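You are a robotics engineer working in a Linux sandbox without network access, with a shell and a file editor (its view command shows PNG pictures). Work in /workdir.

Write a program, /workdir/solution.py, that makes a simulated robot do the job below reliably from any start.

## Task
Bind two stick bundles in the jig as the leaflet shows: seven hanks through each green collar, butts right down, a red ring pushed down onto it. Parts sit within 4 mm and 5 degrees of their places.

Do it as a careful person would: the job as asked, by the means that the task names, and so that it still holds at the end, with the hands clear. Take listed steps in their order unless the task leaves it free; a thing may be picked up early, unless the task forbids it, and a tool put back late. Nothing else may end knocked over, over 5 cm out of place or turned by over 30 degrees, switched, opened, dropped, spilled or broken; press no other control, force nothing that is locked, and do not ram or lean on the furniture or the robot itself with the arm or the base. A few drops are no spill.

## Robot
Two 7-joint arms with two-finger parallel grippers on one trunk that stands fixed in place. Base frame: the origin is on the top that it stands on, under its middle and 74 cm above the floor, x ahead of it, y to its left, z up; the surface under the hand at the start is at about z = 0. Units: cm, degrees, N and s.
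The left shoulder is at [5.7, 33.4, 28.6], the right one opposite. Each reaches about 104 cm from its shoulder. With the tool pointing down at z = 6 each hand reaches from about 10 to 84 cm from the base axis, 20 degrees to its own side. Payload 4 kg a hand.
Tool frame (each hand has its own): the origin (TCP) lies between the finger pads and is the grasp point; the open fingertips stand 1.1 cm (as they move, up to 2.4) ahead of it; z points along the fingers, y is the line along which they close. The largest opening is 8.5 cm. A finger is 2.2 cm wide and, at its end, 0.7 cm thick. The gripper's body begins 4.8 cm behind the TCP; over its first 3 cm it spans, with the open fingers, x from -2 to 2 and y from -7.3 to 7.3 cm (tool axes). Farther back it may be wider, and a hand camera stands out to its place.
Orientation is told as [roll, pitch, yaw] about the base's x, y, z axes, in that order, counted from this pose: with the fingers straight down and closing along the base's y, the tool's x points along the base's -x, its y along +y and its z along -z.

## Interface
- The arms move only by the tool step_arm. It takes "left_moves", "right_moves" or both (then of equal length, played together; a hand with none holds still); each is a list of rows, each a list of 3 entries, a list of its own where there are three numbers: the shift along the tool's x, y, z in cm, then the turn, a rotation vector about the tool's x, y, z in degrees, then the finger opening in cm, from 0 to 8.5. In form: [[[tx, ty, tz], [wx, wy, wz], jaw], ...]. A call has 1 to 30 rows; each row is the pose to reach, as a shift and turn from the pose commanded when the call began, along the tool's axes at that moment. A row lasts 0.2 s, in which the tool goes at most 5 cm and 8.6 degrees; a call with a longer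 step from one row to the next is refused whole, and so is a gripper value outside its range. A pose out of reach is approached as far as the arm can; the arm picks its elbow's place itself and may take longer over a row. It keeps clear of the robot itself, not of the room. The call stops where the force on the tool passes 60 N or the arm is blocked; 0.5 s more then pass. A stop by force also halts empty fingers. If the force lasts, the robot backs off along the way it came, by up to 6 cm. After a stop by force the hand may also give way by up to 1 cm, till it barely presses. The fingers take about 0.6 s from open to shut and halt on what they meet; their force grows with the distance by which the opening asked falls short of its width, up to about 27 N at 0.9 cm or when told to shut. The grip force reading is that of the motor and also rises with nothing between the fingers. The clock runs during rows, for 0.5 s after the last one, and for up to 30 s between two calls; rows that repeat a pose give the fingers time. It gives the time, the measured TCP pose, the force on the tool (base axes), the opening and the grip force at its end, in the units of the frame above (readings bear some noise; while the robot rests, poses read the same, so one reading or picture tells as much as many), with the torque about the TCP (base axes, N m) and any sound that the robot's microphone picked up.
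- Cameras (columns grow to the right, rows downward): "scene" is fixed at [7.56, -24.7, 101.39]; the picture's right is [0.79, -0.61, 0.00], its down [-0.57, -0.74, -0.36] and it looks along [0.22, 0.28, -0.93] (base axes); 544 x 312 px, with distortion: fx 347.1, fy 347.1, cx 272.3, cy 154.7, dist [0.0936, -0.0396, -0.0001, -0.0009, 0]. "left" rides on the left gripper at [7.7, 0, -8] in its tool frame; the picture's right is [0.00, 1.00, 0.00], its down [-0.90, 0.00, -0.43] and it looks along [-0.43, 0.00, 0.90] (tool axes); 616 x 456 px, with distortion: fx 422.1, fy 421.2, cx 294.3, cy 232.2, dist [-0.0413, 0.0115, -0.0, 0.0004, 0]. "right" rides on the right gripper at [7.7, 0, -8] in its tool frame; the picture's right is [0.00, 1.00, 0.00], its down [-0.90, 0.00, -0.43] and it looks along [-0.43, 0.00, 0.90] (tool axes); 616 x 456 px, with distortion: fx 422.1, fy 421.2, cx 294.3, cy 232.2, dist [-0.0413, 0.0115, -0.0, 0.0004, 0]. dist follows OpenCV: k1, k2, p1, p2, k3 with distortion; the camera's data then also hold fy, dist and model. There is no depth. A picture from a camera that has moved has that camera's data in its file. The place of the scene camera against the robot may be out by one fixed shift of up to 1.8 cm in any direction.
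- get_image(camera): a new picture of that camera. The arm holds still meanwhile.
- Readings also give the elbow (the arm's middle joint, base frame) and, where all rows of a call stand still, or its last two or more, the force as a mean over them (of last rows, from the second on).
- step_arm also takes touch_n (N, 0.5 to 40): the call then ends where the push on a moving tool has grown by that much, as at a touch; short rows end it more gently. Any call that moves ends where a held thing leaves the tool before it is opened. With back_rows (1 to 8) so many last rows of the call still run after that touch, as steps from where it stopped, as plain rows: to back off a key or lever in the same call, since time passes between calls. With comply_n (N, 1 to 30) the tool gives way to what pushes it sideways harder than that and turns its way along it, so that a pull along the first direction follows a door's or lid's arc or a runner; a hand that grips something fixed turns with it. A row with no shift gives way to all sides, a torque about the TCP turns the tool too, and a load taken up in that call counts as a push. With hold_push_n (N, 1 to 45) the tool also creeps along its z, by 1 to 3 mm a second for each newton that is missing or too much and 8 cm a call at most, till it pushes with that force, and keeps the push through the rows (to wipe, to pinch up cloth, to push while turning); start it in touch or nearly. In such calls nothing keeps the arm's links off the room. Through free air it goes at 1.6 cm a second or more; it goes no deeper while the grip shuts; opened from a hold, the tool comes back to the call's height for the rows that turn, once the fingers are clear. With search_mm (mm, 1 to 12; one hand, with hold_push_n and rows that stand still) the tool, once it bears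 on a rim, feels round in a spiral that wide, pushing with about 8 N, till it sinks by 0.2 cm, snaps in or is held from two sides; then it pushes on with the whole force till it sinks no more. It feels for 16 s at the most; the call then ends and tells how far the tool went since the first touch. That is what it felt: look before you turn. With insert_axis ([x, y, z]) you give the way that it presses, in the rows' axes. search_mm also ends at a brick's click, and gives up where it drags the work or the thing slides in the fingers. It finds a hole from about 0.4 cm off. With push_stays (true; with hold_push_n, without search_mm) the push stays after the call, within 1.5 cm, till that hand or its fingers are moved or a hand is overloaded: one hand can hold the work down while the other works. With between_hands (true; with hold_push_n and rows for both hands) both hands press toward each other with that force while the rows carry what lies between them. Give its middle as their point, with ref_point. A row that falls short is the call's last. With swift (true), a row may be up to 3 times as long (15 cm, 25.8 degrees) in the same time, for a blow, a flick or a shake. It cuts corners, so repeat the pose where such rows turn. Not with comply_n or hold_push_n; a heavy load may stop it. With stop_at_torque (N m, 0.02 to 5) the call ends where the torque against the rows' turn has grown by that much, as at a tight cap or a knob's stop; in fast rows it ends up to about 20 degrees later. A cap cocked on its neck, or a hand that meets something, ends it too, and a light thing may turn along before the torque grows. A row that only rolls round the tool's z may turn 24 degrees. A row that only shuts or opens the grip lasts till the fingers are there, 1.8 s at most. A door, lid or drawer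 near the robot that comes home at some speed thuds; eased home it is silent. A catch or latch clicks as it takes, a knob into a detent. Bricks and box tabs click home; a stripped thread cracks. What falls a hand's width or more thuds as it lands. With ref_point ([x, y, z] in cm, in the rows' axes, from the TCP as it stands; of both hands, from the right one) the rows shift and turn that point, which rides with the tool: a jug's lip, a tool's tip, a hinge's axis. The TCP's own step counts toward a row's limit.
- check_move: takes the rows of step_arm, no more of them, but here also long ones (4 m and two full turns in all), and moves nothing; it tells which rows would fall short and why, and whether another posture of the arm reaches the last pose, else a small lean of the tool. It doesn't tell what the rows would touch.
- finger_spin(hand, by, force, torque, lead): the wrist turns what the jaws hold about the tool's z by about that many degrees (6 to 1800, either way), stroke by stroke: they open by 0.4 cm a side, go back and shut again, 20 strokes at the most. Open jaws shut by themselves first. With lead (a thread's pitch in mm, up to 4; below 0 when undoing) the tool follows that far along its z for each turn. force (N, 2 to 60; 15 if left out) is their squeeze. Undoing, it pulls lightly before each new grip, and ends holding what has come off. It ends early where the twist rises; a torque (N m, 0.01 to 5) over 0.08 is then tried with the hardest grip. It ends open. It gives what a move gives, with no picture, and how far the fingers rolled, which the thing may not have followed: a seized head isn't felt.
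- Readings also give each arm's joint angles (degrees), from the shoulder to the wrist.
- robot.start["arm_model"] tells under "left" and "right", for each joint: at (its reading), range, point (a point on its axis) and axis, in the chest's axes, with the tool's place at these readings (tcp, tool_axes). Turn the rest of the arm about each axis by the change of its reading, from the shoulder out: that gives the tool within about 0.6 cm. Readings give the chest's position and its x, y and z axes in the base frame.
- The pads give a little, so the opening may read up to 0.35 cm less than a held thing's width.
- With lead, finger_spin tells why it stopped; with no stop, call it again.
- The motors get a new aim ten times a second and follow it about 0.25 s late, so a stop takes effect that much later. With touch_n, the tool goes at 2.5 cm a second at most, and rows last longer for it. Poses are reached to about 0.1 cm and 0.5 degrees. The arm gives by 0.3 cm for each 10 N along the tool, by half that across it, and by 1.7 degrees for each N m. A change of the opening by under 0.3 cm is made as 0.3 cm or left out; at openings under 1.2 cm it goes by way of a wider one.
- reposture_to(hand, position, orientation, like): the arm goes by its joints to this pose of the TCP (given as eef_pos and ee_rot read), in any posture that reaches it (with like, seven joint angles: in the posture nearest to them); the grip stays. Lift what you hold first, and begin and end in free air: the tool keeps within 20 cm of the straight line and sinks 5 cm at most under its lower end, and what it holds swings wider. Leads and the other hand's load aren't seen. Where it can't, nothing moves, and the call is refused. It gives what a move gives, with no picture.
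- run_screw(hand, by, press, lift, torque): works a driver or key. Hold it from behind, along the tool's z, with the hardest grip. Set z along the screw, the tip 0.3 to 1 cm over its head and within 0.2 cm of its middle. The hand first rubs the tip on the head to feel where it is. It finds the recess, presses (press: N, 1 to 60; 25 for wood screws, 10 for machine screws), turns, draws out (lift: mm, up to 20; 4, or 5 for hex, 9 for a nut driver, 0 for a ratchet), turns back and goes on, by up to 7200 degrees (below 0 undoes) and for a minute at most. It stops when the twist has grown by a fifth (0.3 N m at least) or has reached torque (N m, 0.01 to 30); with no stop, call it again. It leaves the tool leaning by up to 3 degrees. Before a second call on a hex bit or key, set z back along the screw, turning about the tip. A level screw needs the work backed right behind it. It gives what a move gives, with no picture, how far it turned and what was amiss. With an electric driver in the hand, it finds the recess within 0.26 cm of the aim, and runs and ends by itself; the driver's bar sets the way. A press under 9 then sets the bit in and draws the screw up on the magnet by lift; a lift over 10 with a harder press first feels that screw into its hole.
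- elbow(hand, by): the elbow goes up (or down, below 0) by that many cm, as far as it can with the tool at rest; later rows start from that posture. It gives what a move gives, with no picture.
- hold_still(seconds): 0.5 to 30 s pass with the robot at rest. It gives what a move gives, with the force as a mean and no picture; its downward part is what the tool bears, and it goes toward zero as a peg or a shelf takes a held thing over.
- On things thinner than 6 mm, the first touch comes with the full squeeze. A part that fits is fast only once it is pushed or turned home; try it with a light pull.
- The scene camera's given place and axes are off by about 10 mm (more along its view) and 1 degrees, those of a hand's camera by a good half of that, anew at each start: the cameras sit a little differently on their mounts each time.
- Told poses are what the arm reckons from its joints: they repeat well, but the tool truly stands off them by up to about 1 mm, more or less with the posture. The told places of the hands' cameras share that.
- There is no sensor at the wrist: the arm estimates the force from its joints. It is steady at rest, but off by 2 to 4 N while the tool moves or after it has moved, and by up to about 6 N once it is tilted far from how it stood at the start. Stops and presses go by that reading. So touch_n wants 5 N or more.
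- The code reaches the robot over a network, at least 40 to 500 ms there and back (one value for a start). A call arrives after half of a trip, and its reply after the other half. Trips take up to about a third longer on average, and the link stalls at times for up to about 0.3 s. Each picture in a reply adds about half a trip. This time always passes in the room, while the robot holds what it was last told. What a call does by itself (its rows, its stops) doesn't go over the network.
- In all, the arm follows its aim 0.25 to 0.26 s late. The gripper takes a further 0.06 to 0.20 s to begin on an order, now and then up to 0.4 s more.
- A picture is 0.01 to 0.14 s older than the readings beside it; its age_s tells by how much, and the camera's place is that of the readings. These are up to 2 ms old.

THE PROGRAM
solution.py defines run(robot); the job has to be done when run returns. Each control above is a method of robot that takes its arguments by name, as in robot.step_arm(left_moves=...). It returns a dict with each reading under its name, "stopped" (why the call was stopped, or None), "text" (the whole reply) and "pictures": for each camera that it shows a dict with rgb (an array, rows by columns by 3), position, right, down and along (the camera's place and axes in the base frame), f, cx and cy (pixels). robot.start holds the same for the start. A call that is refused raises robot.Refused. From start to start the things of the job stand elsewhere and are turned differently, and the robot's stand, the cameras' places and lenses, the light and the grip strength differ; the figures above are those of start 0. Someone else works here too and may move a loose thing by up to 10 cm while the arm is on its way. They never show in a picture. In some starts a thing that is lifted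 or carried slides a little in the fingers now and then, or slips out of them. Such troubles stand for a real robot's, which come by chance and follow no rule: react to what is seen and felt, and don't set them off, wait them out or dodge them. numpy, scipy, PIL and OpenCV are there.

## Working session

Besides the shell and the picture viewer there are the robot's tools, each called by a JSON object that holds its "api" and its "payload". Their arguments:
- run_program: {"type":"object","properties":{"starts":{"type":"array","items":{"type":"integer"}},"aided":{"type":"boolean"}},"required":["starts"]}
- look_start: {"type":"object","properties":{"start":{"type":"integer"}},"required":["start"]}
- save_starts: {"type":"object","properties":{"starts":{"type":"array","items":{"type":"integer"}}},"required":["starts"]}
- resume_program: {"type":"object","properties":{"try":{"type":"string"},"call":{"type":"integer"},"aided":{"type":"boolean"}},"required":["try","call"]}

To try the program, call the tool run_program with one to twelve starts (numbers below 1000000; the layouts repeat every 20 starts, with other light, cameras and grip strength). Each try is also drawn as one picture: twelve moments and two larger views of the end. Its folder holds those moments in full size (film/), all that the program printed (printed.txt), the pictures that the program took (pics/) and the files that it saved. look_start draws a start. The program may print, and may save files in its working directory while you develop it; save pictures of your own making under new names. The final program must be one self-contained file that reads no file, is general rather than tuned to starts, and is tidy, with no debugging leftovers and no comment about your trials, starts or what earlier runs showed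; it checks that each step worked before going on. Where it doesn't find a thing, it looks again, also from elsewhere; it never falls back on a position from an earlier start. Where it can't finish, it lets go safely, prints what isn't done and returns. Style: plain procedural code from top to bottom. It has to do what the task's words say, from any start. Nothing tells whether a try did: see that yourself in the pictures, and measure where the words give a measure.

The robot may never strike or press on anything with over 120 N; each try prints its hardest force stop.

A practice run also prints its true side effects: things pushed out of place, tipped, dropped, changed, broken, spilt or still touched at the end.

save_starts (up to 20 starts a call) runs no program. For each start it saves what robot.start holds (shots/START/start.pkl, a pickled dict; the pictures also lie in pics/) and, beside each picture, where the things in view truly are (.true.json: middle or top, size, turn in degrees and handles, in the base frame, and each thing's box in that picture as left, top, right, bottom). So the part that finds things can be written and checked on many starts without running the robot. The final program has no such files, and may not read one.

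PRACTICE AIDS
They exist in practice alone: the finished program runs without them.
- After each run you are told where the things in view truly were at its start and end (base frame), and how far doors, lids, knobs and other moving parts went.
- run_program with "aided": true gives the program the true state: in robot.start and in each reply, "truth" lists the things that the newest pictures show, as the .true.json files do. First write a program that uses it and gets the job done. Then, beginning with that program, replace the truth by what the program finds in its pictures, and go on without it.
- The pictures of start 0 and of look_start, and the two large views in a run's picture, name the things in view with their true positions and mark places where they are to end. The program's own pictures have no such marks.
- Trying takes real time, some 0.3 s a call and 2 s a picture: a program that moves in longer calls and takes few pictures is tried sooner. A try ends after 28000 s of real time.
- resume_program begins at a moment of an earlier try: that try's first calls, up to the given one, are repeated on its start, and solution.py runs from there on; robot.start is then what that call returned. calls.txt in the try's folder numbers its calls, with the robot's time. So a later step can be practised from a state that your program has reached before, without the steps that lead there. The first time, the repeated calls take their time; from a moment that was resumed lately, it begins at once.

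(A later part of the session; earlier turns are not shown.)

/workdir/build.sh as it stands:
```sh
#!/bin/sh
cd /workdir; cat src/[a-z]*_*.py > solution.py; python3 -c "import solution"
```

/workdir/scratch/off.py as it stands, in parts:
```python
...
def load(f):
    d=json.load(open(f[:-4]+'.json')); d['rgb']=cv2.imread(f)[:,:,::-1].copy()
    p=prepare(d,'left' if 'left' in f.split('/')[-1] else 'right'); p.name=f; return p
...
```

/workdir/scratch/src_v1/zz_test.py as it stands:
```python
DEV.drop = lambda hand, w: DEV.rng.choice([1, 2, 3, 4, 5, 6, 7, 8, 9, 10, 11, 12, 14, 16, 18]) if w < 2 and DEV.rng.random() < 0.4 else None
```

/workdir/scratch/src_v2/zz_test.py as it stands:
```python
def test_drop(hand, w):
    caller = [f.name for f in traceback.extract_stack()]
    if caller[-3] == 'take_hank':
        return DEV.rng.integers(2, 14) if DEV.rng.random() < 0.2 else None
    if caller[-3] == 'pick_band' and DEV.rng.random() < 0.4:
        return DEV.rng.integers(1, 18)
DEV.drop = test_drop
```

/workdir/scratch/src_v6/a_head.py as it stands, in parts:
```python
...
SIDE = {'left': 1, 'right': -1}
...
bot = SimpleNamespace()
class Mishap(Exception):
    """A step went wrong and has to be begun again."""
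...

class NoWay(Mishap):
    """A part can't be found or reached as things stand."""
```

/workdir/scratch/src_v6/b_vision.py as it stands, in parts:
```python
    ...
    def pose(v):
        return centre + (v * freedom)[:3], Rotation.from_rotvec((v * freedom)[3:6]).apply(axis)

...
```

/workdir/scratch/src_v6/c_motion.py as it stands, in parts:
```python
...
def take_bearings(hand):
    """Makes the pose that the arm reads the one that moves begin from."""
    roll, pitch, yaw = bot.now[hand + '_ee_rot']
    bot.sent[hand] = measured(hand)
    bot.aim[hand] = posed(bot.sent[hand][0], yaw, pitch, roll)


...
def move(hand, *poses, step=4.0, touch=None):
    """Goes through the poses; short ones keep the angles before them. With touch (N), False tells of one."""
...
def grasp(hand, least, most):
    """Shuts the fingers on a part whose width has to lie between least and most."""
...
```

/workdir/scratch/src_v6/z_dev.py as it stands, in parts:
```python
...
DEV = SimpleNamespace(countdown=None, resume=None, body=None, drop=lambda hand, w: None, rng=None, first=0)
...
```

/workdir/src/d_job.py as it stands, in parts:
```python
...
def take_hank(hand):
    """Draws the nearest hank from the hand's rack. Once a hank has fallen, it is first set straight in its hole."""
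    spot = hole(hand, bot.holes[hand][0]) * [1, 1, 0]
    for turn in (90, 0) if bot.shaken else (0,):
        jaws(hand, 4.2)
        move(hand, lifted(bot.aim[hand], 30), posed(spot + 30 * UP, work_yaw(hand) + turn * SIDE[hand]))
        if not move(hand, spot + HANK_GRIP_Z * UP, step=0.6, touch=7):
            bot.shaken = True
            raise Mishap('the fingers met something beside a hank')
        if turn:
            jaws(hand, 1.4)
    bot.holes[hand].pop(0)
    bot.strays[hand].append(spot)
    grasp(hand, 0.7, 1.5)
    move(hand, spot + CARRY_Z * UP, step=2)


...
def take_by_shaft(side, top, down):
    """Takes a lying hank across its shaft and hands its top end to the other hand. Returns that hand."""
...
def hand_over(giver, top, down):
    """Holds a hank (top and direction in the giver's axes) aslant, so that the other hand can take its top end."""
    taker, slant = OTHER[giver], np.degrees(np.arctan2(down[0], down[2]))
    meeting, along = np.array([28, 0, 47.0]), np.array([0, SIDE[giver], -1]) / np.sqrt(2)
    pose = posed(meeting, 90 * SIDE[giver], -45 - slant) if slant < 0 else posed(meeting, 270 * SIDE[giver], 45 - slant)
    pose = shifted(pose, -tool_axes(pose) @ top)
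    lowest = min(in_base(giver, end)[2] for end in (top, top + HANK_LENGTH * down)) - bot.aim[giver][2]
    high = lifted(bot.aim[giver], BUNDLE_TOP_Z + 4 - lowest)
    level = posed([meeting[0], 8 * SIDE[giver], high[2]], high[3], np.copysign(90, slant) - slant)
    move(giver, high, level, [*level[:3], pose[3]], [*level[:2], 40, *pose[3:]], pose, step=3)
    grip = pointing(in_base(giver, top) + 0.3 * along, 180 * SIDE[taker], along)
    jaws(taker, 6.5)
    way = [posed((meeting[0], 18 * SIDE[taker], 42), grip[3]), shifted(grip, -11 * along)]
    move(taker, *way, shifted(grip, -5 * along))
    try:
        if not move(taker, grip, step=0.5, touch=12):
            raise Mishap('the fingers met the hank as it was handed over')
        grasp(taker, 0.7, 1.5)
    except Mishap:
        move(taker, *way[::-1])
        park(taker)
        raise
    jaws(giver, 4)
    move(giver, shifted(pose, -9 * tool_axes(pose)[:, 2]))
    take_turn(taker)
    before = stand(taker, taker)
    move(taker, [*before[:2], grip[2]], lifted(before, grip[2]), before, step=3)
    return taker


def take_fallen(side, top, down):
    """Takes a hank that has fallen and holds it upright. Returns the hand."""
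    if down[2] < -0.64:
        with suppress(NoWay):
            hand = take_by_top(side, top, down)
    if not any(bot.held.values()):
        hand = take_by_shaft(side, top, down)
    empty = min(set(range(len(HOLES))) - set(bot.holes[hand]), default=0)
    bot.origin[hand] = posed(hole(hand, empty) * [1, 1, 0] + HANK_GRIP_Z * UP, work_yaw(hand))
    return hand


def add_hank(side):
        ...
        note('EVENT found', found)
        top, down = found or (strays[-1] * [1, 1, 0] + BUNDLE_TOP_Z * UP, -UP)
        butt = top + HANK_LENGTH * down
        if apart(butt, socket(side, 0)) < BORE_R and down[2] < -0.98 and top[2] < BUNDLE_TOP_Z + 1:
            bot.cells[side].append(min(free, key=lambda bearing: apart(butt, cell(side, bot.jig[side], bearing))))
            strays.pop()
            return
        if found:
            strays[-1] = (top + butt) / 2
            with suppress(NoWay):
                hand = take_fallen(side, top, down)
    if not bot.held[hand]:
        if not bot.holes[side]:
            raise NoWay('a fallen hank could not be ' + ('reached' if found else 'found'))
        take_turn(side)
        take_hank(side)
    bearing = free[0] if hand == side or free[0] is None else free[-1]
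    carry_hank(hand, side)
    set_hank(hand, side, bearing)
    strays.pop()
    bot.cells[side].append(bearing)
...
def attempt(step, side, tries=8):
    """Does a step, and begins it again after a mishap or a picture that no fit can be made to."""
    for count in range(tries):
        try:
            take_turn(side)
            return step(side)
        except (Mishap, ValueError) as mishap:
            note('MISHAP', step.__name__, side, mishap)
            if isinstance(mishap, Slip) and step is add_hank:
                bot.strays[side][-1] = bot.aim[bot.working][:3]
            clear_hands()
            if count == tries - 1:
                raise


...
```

View /workdir/scratch/a.png

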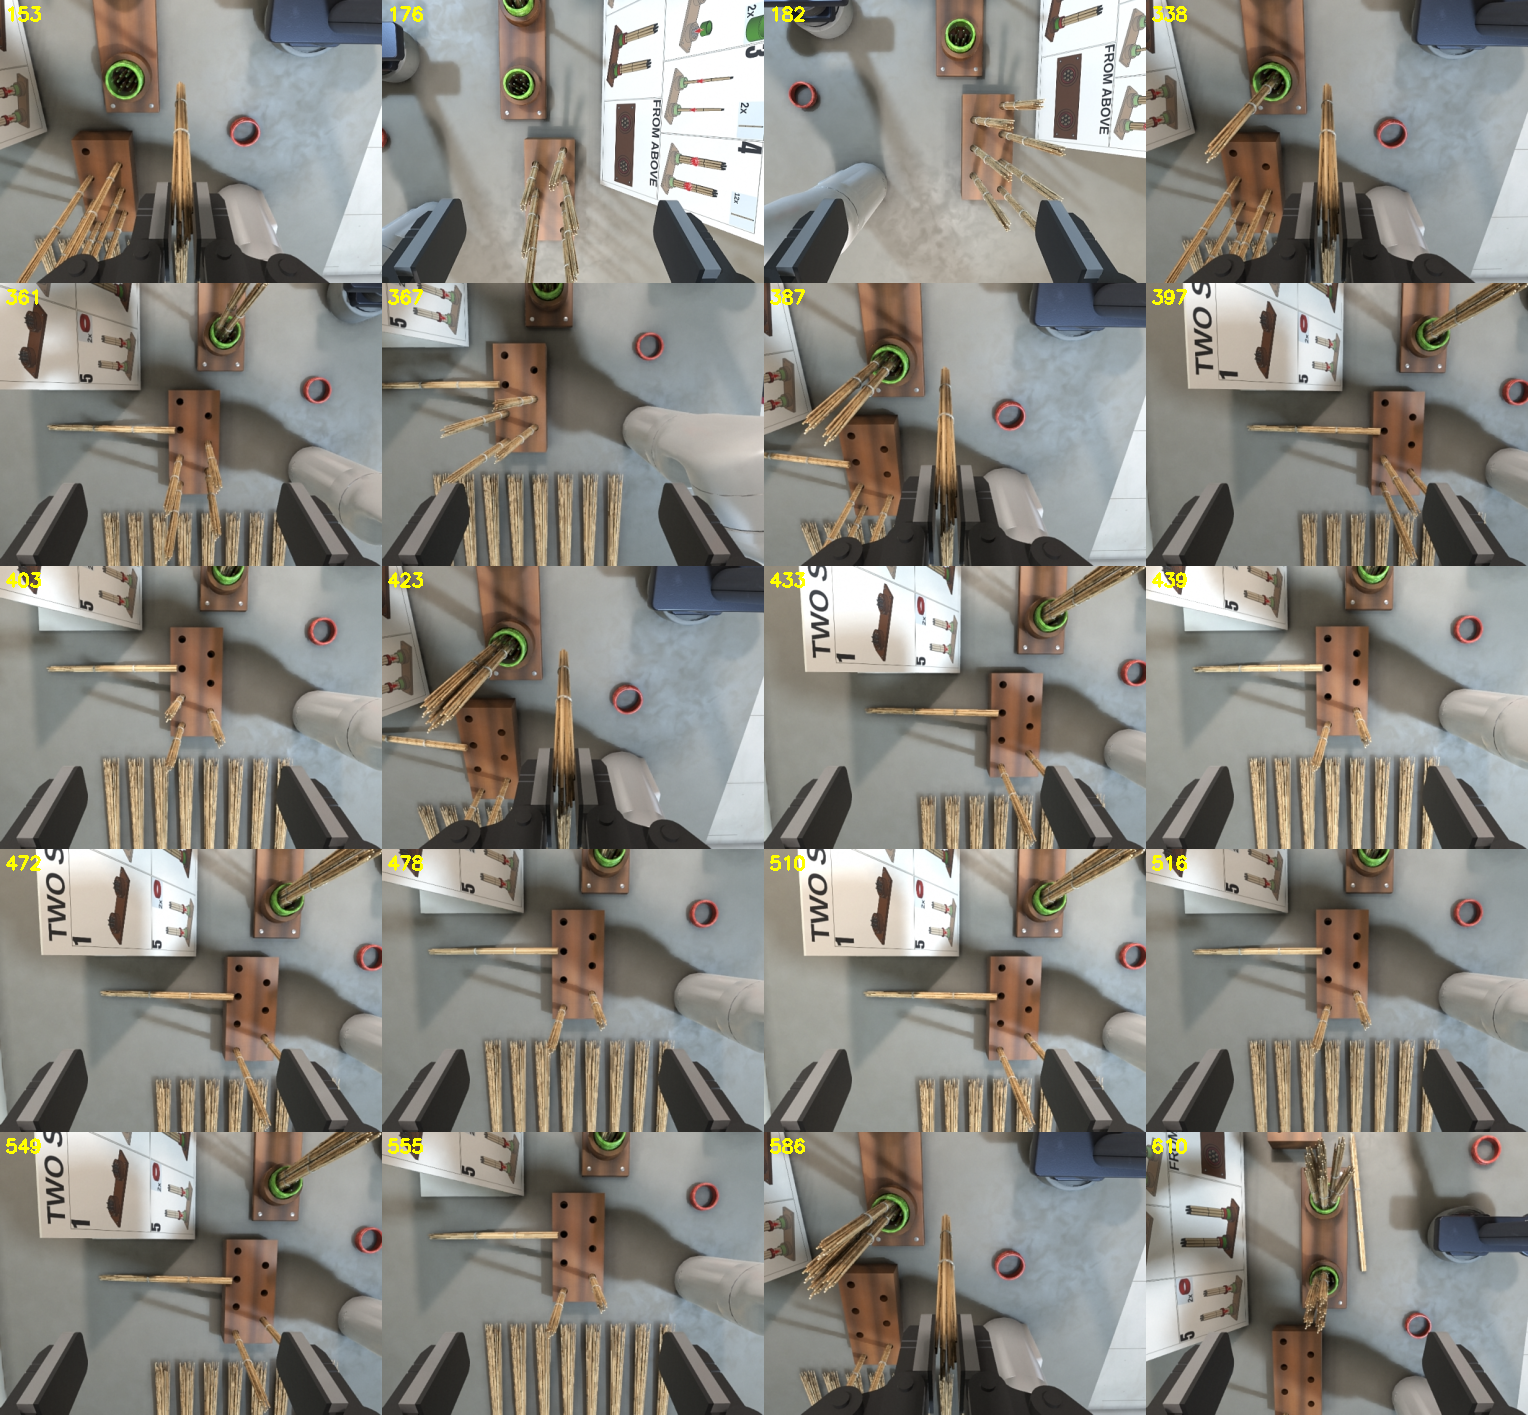

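```bash
cd /workdir; cat scratch/resume.py; grep -n "state" runs/055_start246/log.txt | sed -n 1,40p | tr '\n' ' ' | tr -s ' '; python3 - <<'E'
import glob
calls=[l.split() for l in open('/workdir/runs/054_start246/calls.txt')]
gets=[c for c in calls if c[3].startswith('get_')]
pics=sorted(int(f.split('/')[-1].split('_')[0]) for f in glob.glob('/workdir/runs/054_start246/pics/*.png') if '/000_' not in f)
print(len(gets),len(pics)); m=dict(zip(pics,[int(g[0]) for g in gets])); print({k:m[k] for k in (423,433,445,472,484,510,523,549,561,586)})
print(' '.join(f'{c[0]}:{c[1]}:{c[3][:4]}' for c in calls[m[423]-1:m[472]]))
E
```

```text
"""usage: resume.py RUN N BODY (N: state or picture number) -> writes src/zz_test.py"""
import pickle,sys,base64
run,n,body=sys.argv[1],int(sys.argv[2]),sys.argv[3]
st=pickle.load(open(f'/workdir/runs/{run}/states.pkl','rb'))
if n in st: s=st[n]
else:
    shot=[x for x in pickle.load(open(f'/workdir/runs/{run}/shots.pkl','rb')) if x['n']==n][0]
    s=pickle.dumps({**pickle.loads(shot['state']),'now':shot['now']})
open('/workdir/src/zz_test.py','w').write(f"DEV.resume, DEV.first = {base64.b64encode(s)!r}, {n}\ndef body():\n    "+body.replace('\\n','\n    ')+"\nDEV.body = body\n")
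5: # state 4 learn_jig ('left',) 21: # state 25 learn_rack ('left',) 26: # state 28 learn_jig ('right',) 44: # state 51 learn_rack ('right',) 49: # state 54 seat_collar ('right',) 91: # state 87 seat_collar ('left',) 137: # state 122 add_hank ('left',) 210: # state 177 add_hank ('right',) 232: # state 195 add_hank ('right',) 252: # state 211 add_hank ('right',) 272: # state 227 add_hank ('right',) 292: # state 243 add_hank ('right',) 312: # state 259 add_hank ('right',) 332: # state 275 add_hank ('right',) 352: # state 291 add_hank ('left',) 415: # state 339 add_hank ('left',) 487: # state 396 add_hank ('left',) 507: # state 412 add_hank ('left',) 527: # state 428 add_hank ('left',) 547: # state 444 add_hank ('left',) 567: # state 460 straighten ('left',) 581: # state 471 fit_ring ('left',) 658: # state 529 straighten ('left',) 672: # state 540 straighten ('right',) 688: # state 553 fit_ring ('right',) 770: # state 612 straighten ('right',) 118 118
{423: 378, 433: 387, 445: 399, 472: 424, 484: 436, 510: 461, 523: 473, 549: 498, 561: 510, 586: 534}
378:724.1:get_ 379:727.1:step 380:733.1:step 381:734.4:step 382:735.4:step 383:736.2:step 384:737.9:step 385:738.0:chec 386:740.5:step 387:740.6:get_ 388:740.8:chec 389:742.6:step 390:742.7:get_ 391:742.9:chec 392:745.2:step 393:745.3:get_ 394:745.5:chec 395:747.8:step 396:747.9:get_ 397:748.1:chec 398:750.4:step 399:750.5:get_ 400:771.8:step 401:775.3:repo 402:775.8:chec 403:776.6:step 404:777.5:repo 405:778.7:step 406:783.6:step 407:786.9:step 408:788.1:step 409:789.9:step 410:792.5:step 411:793.3:step 412:794.1:repo 413:803.7:step 414:806.2:step 415:810.2:step 416:811.2:step 417:813.0:step 418:815.6:step 419:820.0:repo 420:820.8:step 421:821.7:repo 422:821.8:chec 423:824.1:step 424:824.2:get_
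```

```bash
cd /workdir; cat > scratch/r246.py <<'E'
import pickle,base64,numpy as np,warnings; warnings.simplefilter('ignore')
st=pickle.loads(pickle.load(open('/workdir/runs/055_start246/states.pkl','rb'))[339])
st['holes']={'left':[5,6],'right':[]}; st['cells']={'left':[None,30,330,90],'right':[None,30,330,90,270,150,210]}
st['strays']={'left':[np.array([45,24.5,2.5])],'right':[]}; st['working']='left'; st['jaw']={'left':0.,'right':0.}; st['failed']=[]
body='''for h in SIDE: take_bearings(h)
attempt(add_hank,'left',2)'''
open('/workdir/src/zz_test.py','w').write(f"DEV.resume, DEV.first = {base64.b64encode(pickle.dumps(st))!r}, 383\ndef body():\n    "+body.replace('\n','\n    ')+"\nDEV.body = body\n")
E
python3 scratch/r246.py; ./build.sh
```

```text
(no output)
```

{"api": "resume_program", "payload": {"try": "054_start246", "call": 383}}

```text
start 246: the program ran to its end; ended at 897 s after 73 calls; force stops 0; side effects: none; picture: runs/056_start246/film.png
truly, at the start (base frame, cm): palm stick hank middle [32.6, 34.5, 13.3], turned -90.0 degrees; palm stick hank middle [32.6, 29.5, 13.3], turned -90.0 degrees; palm stick hank middle [32.6, 24.5, 13.3], turned -90.0 degrees; palm stick hank middle [32.6, 19.5, 13.3], turned -90.0 degrees; palm stick hank middle [27.6, 32.0, 13.3], turned -90.0 degrees; palm stick hank middle [27.6, 27.0, 13.3], turned -90.0 degrees; palm stick hank middle [27.6, 22.0, 13.3], turned -90.0 degrees; green raffia collar middle [17.4, 18.7, 1.4], turned 165.0 degrees; red raffia ring middle [6.2, 17.5, 0.8], turned -172.0 degrees; palm stick hank middle [32.6, -17.5, 13.3], turned -90.0 degrees; palm stick hank middle [32.6, -22.5, 13.3], turned -90.0 degrees; palm stick hank middle [32.6, -27.5,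 13.3], turned -90.0 degrees; palm stick hank middle [32.6, -32.5, 13.3], turned -90.0 degrees; palm stick hank middle [27.6, -20.0, 13.3], turned -90.0 degrees; palm stick hank middle [27.6, -25.0, 13.3], turned -90.0 degrees; palm stick hank middle [27.6, -30.0, 13.3], turned -90.0 degrees
truly, at the end (base frame, cm): palm stick hank middle [32.6, 34.5, 13.3], turned -90.0 degrees; palm stick hank middle [24.4, 6.2, 13.7], turned -90.0 degrees; palm stick hank middle [45.0, 24.7, 2.6], turned -90.0 degrees; palm stick hank middle [24.5, 8.0, 13.7], turned -90.0 degrees; palm stick hank middle [27.6, 32.0, 13.3], turned -90.0 degrees; palm stick hank middle [25.6, 8.6, 13.7], turned -90.0 degrees; palm stick hank middle [25.6, 7.3, 13.7], turned -90.0 degrees; green raffia collar middle [24.5, 7.9, 4.8], turned 166.0 degrees; red raffia ring middle [6.2, 17.5, 0.8], turned -172.0 degrees; palm stick hank middle [24.5, -6.0, 13.7], turned -60.0 degrees; palm stick hank middle [25.6, -6.6, 13.7], turned -90.0 degrees; palm stick hank middle [24.6, -7.4, 13.7], turned -90.0 degrees; palm stick hank middle [23.1, -7.1, 13.7], turned -90.0 degrees; palm stick hank middle [25.7, -5.3, 13.7], turned -90.0 degrees; palm stick hank middle [24.4, -4.7, 13.7], turned -91.0 degrees; palm stick hank middle [22.6, -5.2, 13.7], turned -90.0 degrees
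^^^^^^^^^^^^^^^^^^^^^^^^^^^^^^^^^^^^^^^^^
  File "solution.py", line 632, in move
    if not play(hand, way[first:first + 30], **({'touch_n': touch} if touch else {})):
           ~~~~^^^^^^^^^^^^^^^^^^^^^^^^^^^^^^^^^^^^^^^^^^^^^^^^^^^^^^^^^^^^^^^^^^^^^^
  File "solution.py", line 621, in play
    raise Mishap('the arm could not reach its pose')
<run_path>.Mishap: the arm could not reach its pose
```

```bash
cd /workdir; d=$(ls -d runs/056* | tail -1); grep -v "level\|band \|chec\|pic " $d/log.txt | sed -n 7,34p | cut -c1-230
```

```text
       #398 step left t750.6 [52.06, 10.52, 39.95] [0.1, 17.8, 90.0] F[-0.2, 2.6, -1.7] w8.51 q[-12  32 -56  62  12  88  54] e[27 38 65]  
 750.6 runs [44.6 24.6  2.5] [-0.98 -0.01  0.22] 0.81 [44.7 24.6  2.6] [-0.98 -0.    0.19] 0.81 [44.7 24.6  2.5] [-0.98 -0.    0.19] 0.81 [44.9 24.6  2.4] [-0.98 -0.    0.21] 0.81 [44.7 24.6  2.5] [-0.98 -0.    0.2 ] 0.81 [44.7 24
 750.6 ends -0.3 2.67 1.52
       #400 step left t767.1 [52.04, 10.53, 39.96] [0.1, 17.8, 90.0] F[-0.4, 2.5, -1.5] w8.51 q[-12  32 -56  62  12  88  54] e[27 38 65]  
       #401 repo left t770.5 [37.98, 42.02, 43.96] [-0.1, -0.2, 90.0] F[0.1, 0.7, -0.4] w8.51 q[-19   3  -4  79   0  98 106] e[ 8 34 71]  
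 770.5 EVENT found (array([57.07, 24.64, -0.35]), array([-0.98, -0.01,  0.22]))
 770.5 way right 3 4 44.03 [35.54 24.52  5.97  0.33 -2.34  0.  ] 9.27
       #403 step left t771.9 [38.0, 42.01, 43.95] [0.0, -0.2, 90.0] F[0.3, 0.9, -0.3] w8.51 q[-19   3  -4  79   0  98 106] e[ 8 34 71]  
       #404 repo left t772.7 [38.0, 42.01, 43.96] [0.0, -0.2, 90.0] F[0.2, 0.9, -0.3] w8.51 q[-19   3  -4  79   0  98 106] e[ 8 34 71]  
       #405 step right t773.9 [38.02, -42.0, 44.03] [-0.1, 0.0, -89.8] F[-0.9, -0.6, -0.4] w3.0 q[-24   3  -9  79   0  98 106] e[  8 -34  71]  
       #406 step right t778.8 [35.62, 24.53, 11.0] [-0.2, -2.3, 0.0] F[0.5, -0.8, -0.1] w3.0 q[ 51  60 -36  53  34  74 100] e[29 -5 50]  
       #407 step right t782.0 [35.84, 24.48, 5.93] [-0.2, -2.3, -0.1] F[1.2, -1.7, 1.3] w3.0 q[ 50  63 -34  56  35  69  98] e[30 -5 48]  
       #408 step right t783.2 [35.83, 24.49, 5.95] [-0.1, -2.3, -0.1] F[1.3, -1.6, 1.4] w1.16 q[ 50  63 -34  56  35  69  98] e[30 -5 48]  
       #409 step right t784.9 [35.83, 24.51, 11.94] [-0.1, -2.3, -0.1] F[1.6, -0.2, -2.2] w1.16 q[ 51  59 -35  52  33  75 100] e[29 -6 50]  
       #410 step right t787.5 [35.75, 24.42, 33.59] [0.0, -2.3, 0.2] F[0.4, -0.1, -1.3] w1.16 q[ 63  60 -32   2  34 116 117] e[23 -1 50]  
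 787.5 MISHAP add_hank left the arm could not reach its pose
       #411 step left t788.3 [38.0, 42.01, 43.96] [0.0, -0.2, 90.0] F[0.1, 0.6, -0.3] w8.51 q[-19   3  -4  79   0  98 106] e[ 8 34 71]  
       #412 repo left t789.1 [38.0, 42.01, 43.95] [0.0, -0.2, 90.0] F[0.0, 0.7, -0.1] w8.51 q[-19   3  -4  79   0  98 106] e[ 8 34 71]  
       #413 step right t798.7 [35.54, 24.44, 33.94] [0.1, -2.4, 0.0] F[0.3, -1.0, -0.3] w1.16 q[ 64  59  24   2 -21 117 118] e[22 -1 50]  
       #414 step right t800.9 [35.67, 24.62, 10.96] [0.1, -2.4, 0.2] F[-0.4, -0.7, -0.6] w1.16 q[ 74  56  25  55 -20  71 128] e[17  1 52]  
       #415 step right t805.0 [35.61, 24.61, 5.95] [0.1, -2.6, 0.2] F[1.3, -0.3, 0.6] w1.16 q[ 74  60  25  58 -22  65 129] e[16  2 50]  
       #416 step right t806.0 [35.63, 24.59, 5.92] [0.0, -2.6, 0.2] F[1.4, -0.3, -0.1] w3.12 q[ 74  60  25  58 -22  65 129] e[16  2 50]  
       #417 step right t807.8 [35.34, 24.62, 12.83] [0.1, -2.6, 0.2] F[1.3, -0.3, -0.5] w3.12 q[ 74  55  25  54 -19  73 127] e[16  0 52]  
       #418 step right t810.4 [35.23, 24.4, 34.51] [0.3, -2.8, 0.2] F[0.3, -0.3, -1.0] w3.12 q[ 65  58  23   3 -19 117 118] e[22 -1 50]  
       #419 repo right t814.9 [37.97, -41.95, 43.94] [-0.2, 0.1, -89.8] F[1.6, -0.6, -0.9] w3.12 q[-13   3   3  79   0  98 106] e[  8 -34  71]  
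       #420 step right t815.8 [37.95, -41.96, 43.94] [-0.2, 0.1, -89.8] F[1.6, -0.7, -0.8] w3.12 q[-13   3   3  79   0  98 106] e[  8 -34  71]  
       #421 repo right t816.6 [37.95, -41.96, 43.94] [-0.2, 0.1, -89.8] F[1.6, -0.7, -0.9] w3.12 q[-13   3   3  79   0  98 106] e[  8 -34  71]  
       #423 step left t819.0 [42.0, 22.66, 39.99] [0.1, 17.8, 90.1] F[-1.7, 1.7, -0.7] w8.51 q[ -9   7 -12  85 -16  88  88] e[11 34 70]  
```

```bash
cd /workdir; python3 - <<'E'
def sub(p,*pairs):
    s=open(p).read()
    for old,new in pairs:
        assert s.count(old)==1,(old,s.count(old)); s=s.replace(old,new)
    open(p,'w').write(s)
sub('src/a_head.py',('''class NoWay(Mishap):''','''class Short(Mishap):
    """The arm has gone as far toward a pose as it can."""


class NoWay(Mishap):'''))
sub('src/c_motion.py',("raise Mishap('the arm could not reach its pose')","raise Short('the arm could not reach its pose')"))
sub('src/d_job.py',
("""    grasp(hand, 0.7, 1.5)
    bot.failed.pop()
""","""    grasp(hand, 0.7, 1.5)
"""),
("""    move(giver, high, level, [*level[:3], pose[3]], [*level[:2], 40, *pose[3:]], pose, step=3)
""","""    with suppress(Short):
        move(giver, high, step=3)
    move(giver, 0.8 * high + 0.2 * level, level, [*level[:3], pose[3]], [*level[:2], 40, *pose[3:]], pose, step=3)
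"""),
("""        hand = take_by_shaft(side, top, down)
    empty""","""        hand = take_by_shaft(side, top, down)
    bot.failed.pop()
    empty"""),
("""            strays[-1] = (top + butt) / 2
            with suppress(NoWay):
                hand = take_fallen(side, top, down)
""","""            strays[-1] = (top + butt) / 2
        if found and (bot.setbacks < 4 or not bot.holes[side]):
            with suppress(NoWay):
                hand = take_fallen(side, top, down)
"""),
("""    for count in range(tries):
        try:
""","""    for count in range(tries):
        bot.setbacks = count
        try:
"""))
E
./build.sh
```

```text
(no output)
```

{"api": "resume_program", "payload": {"try": "054_start246", "call": 383}}

```text
start 246: the program ran to its end; ended at 850 s after 46 calls; force stops 0; side effects: none; picture: runs/057_start246/film.png
truly, at the start (base frame, cm): palm stick hank middle [32.6, 34.5, 13.3], turned -90.0 degrees; palm stick hank middle [32.6, 29.5, 13.3], turned -90.0 degrees; palm stick hank middle [32.6, 24.5, 13.3], turned -90.0 degrees; palm stick hank middle [32.6, 19.5, 13.3], turned -90.0 degrees; palm stick hank middle [27.6, 32.0, 13.3], turned -90.0 degrees; palm stick hank middle [27.6, 27.0, 13.3], turned -90.0 degrees; palm stick hank middle [27.6, 22.0, 13.3], turned -90.0 degrees; green raffia collar middle [17.4, 18.7, 1.4], turned 165.0 degrees; red raffia ring middle [6.2, 17.5, 0.8], turned -172.0 degrees; palm stick hank middle [32.6, -17.5, 13.3], turned -90.0 degrees; palm stick hank middle [32.6, -22.5, 13.3], turned -90.0 degrees; palm stick hank middle [32.6, -27.5, 13.3], turned -90.0 degrees; palm stick hank middle [32.6, -32.5, 13.3], turned -90.0 degrees; palm stick hank middle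 [27.6, -20.0, 13.3], turned -90.0 degrees; palm stick hank middle [27.6, -25.0, 13.3], turned -90.0 degrees; palm stick hank middle [27.6, -30.0, 13.3], turned -90.0 degrees
truly, at the end (base frame, cm): palm stick hank middle [32.6, 34.5, 13.3], turned -90.0 degrees; palm stick hank middle [24.5, 6.7, 13.7], turned -90.0 degrees; palm stick hank middle [24.5, 9.3, 13.7], turned -90.0 degrees; palm stick hank middle [24.5, 8.0, 13.7], turned -90.0 degrees; palm stick hank middle [27.6, 32.0, 13.3], turned -90.0 degrees; palm stick hank middle [25.7, 8.7, 13.7], turned -90.0 degrees; palm stick hank middle [25.6, 7.3, 13.7], turned -90.0 degrees; green raffia collar middle [24.5, 8.0, 4.8], turned 166.0 degrees; red raffia ring middle [6.2, 17.5, 0.8], turned -172.0 degrees; palm stick hank middle [24.5, -6.0, 13.7], turned -60.0 degrees; palm stick hank middle [25.6, -6.6, 13.7], turned -90.0 degrees; palm stick hank middle [24.6, -7.4, 13.7], turned -90.0 degrees; palm stick hank middle [23.1, -7.1, 13.7], turned -90.0 degrees; palm stick hank middle [25.7, -5.3, 13.7], turned -90.0 degrees; palm stick hank middle [24.4, -4.7, 13.7], turned -91.0 degrees; palm stick hank middle [22.6, -5.2, 13.7], turned -90.0 degrees
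```

```bash
cd /workdir; d=$(ls -d runs/057* | tail -1); grep -v "level\|band \|chec\|pic " $d/log.txt | sed -n 12,50p | cut -c1-170
```

```text
 777.9 EVENT found (array([57.08, 24.64, -0.35]), array([-0.98, -0.01,  0.22]))
 777.9 way right 3 4 44.03 [35.55 24.52  5.98  0.34 -2.31  0.  ] 9.26
       #403 step left t779.2 [38.03, 41.97, 43.98] [-0.1, 0.2, 90.1] F[-1.1, -1.3, -0.9] w8.51 q[-19   3  -4  79   0  98 106] e[ 8 34 71]  
       #404 repo left t780.1 [38.03, 41.97, 43.99] [-0.1, 0.2, 90.1] F[-1.3, -1.2, -1.0] w8.51 q[-19   3  -4  79   0  98 106] e[ 8 34 71]  
       #405 step right t781.3 [38.02, -42.0, 44.03] [-0.1, 0.0, -89.8] F[-0.9, -0.7, -0.4] w3.0 q[-24   3  -9  79   0  98 106] e[  8 -34  71]  
       #406 step right t786.2 [35.62, 24.56, 10.91] [0.0, -2.3, 0.0] F[0.8, -1.2, 0.4] w3.0 q[ 51  60 -36  54  34  74 100] e[30 -5 50]  
       #407 step right t789.4 [35.87, 24.48, 5.91] [0.1, -2.3, 0.0] F[1.5, -0.3, 1.1] w3.0 q[ 50  63 -34  56  35  68  98] e[30 -5 48]  
       #408 step right t790.6 [35.9, 24.49, 6.0] [0.1, -2.3, 0.0] F[1.8, -0.7, -0.2] w1.16 q[ 50  63 -34  56  35  68  99] e[30 -5 48]  
       #409 step right t792.0 [35.84, 24.52, 12.01] [0.1, -2.3, -0.1] F[0.8, -1.7, -2.0] w1.16 q[ 51  59 -35  53  33  75 100] e[29 -6 50]  
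       #410 step right t794.7 [35.77, 24.5, 33.57] [0.1, -2.3, 0.3] F[-0.9, -1.7, -0.6] w1.16 q[ 63  60 -32   2  34 116 117] e[23 -1 50]  
       #411 step right t801.8 [27.95, -8.01, 36.49] [0.1, -14.8, -142.8] F[0.9, 0.3, -0.8] w1.16 q[ 28  15 -24  82   2  99 -16] e[ 16 -28  69]  
       #412 step right t807.6 [27.93, -16.68, 32.54] [-0.3, -60.0, 90.1] F[0.9, -3.2, -0.9] w1.16 q[  4   3  32 134 -52  86 -38] e[  8 -34  71]  
       #413 step left t808.6 [38.02, 41.99, 43.98] [-0.1, 0.2, 90.1] F[-1.2, -1.2, -0.7] w6.52 q[-19   3  -4  79   0  98 106] e[ 8 34 71]  
       #414 step left t813.3 [27.95, 3.27, 50.42] [44.9, -0.3, 179.9] F[-0.7, -0.1, 0.0] w6.52 q[ -7 -11 -19  96 -48  85 -12] e[-2 33 70]  
       #415 step left t816.1 [27.88, -0.19, 46.8] [44.9, -0.3, 180.0] F[0.4, 1.8, -1.1] w6.52 q[ -4 -10 -25 101 -48  74 -13] e[-1 33 70]  
       #416 step left t817.6 [27.92, -0.21, 46.82] [44.9, 0.2, 180.0] F[1.1, 1.1, -1.7] w1.04 q[ -4 -10 -25 101 -48  74 -13] e[-1 33 70]  
       #417 step right t818.8 [27.91, -16.65, 32.49] [-0.2, -59.7, 90.1] F[1.1, -3.1, -0.6] w4.05 q[  4   3  32 134 -52  86 -38] e[  8 -34  71]  
       #418 step right t820.1 [27.86, -24.43, 37.02] [-0.2, -59.7, 90.0] F[0.4, -4.2, -2.2] w4.05 q[ -4   3  38 122 -42 101 -38] e[  8 -34  71]  
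       #419 step right t821.0 [27.86, -24.44, 37.02] [-0.1, -59.7, 90.0] F[0.4, -4.1, -2.0] w4.05 q[ -4   3  38 122 -42 102 -37] e[  9 -34  71]  
       #420 repo right t829.0 [38.02, -41.98, 44.06] [-0.1, 0.0, -90.0] F[-0.3, -0.3, -0.9] w4.05 q[ -6   3  10  79   0  98 107] e[  8 -34  71]  
       #421 step left t835.0 [16.89, 8.05, 33.01] [0.2, -0.2, 90.0] F[-0.6, 1.4, 0.1] w1.04 q[ 23  -5 -38 106  -3  78  29] e[ 3 35 70]  
       #422 step left t836.2 [16.9, 8.06, 33.0] [0.2, -0.2, 90.1] F[-0.7, 1.6, 0.5] w1.04 q[ 23  -5 -38 106  -3  78  29] e[ 3 35 70]  
 836.2 hank [-0.06  0.61 -0.02  0.12] [-0.03  0.   -0.  ] [35.99 26.85 32.48]
 836.2 refine [-0.02 -0.01] 90 0.83
       #424 step left t839.5 [24.59, 9.15, 33.62] [0.1, -0.1, 90.0] F[-0.9, 1.4, 1.2] w1.04 q[ 20   0 -32 101   0  79  38] e[ 6 34 71]  
       #425 step left t846.1 [24.54, 9.28, 28.93] [0.1, -0.1, 90.0] F[-1.6, 0.2, 0.8] w1.04 q[ 20   2 -32 108   1  70  37] e[ 7 33 71]  
       #426 step left t846.9 [24.54, 9.31, 28.83] [0.0, -0.1, 90.0] F[-1.3, 0.1, 0.4] w1.04 q[ 20   2 -32 108   1  70  37] e[ 7 33 71]  
 846.9 hank in left 270 [-0.06  0.12 25.01] [0.04 0.06 3.82] True [-1.3, 0.1, 0.4]
       #427 step left t848.0 [24.54, 9.31, 28.82] [0.1, -0.1, 90.0] F[-1.3, 0.0, 0.1] w2.17 q[ 20   2 -32 108   1  70  37] e[ 7 33 71]  
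       #428 step left t849.0 [24.54, 9.31, 28.82] [0.1, -0.1, 90.0] F[-1.3, 0.3, 0.3] w0.0 q[ 20   2 -32 108   1  70  37] e[ 7 33 71]  
       #429 step left t849.9 [24.51, 9.27, 31.11] [0.0, 0.0, 90.1] F[-1.6, 1.7, 1.4] w0.0 q[ 20   1 -32 105   0  74  38] e[ 6 34 71]  
```

```bash
cd /workdir; rm src/zz_test.py; ./build.sh; rm -rf scratch/src_v7; cp -r src scratch/src_v7
```

```text
(no output)
```

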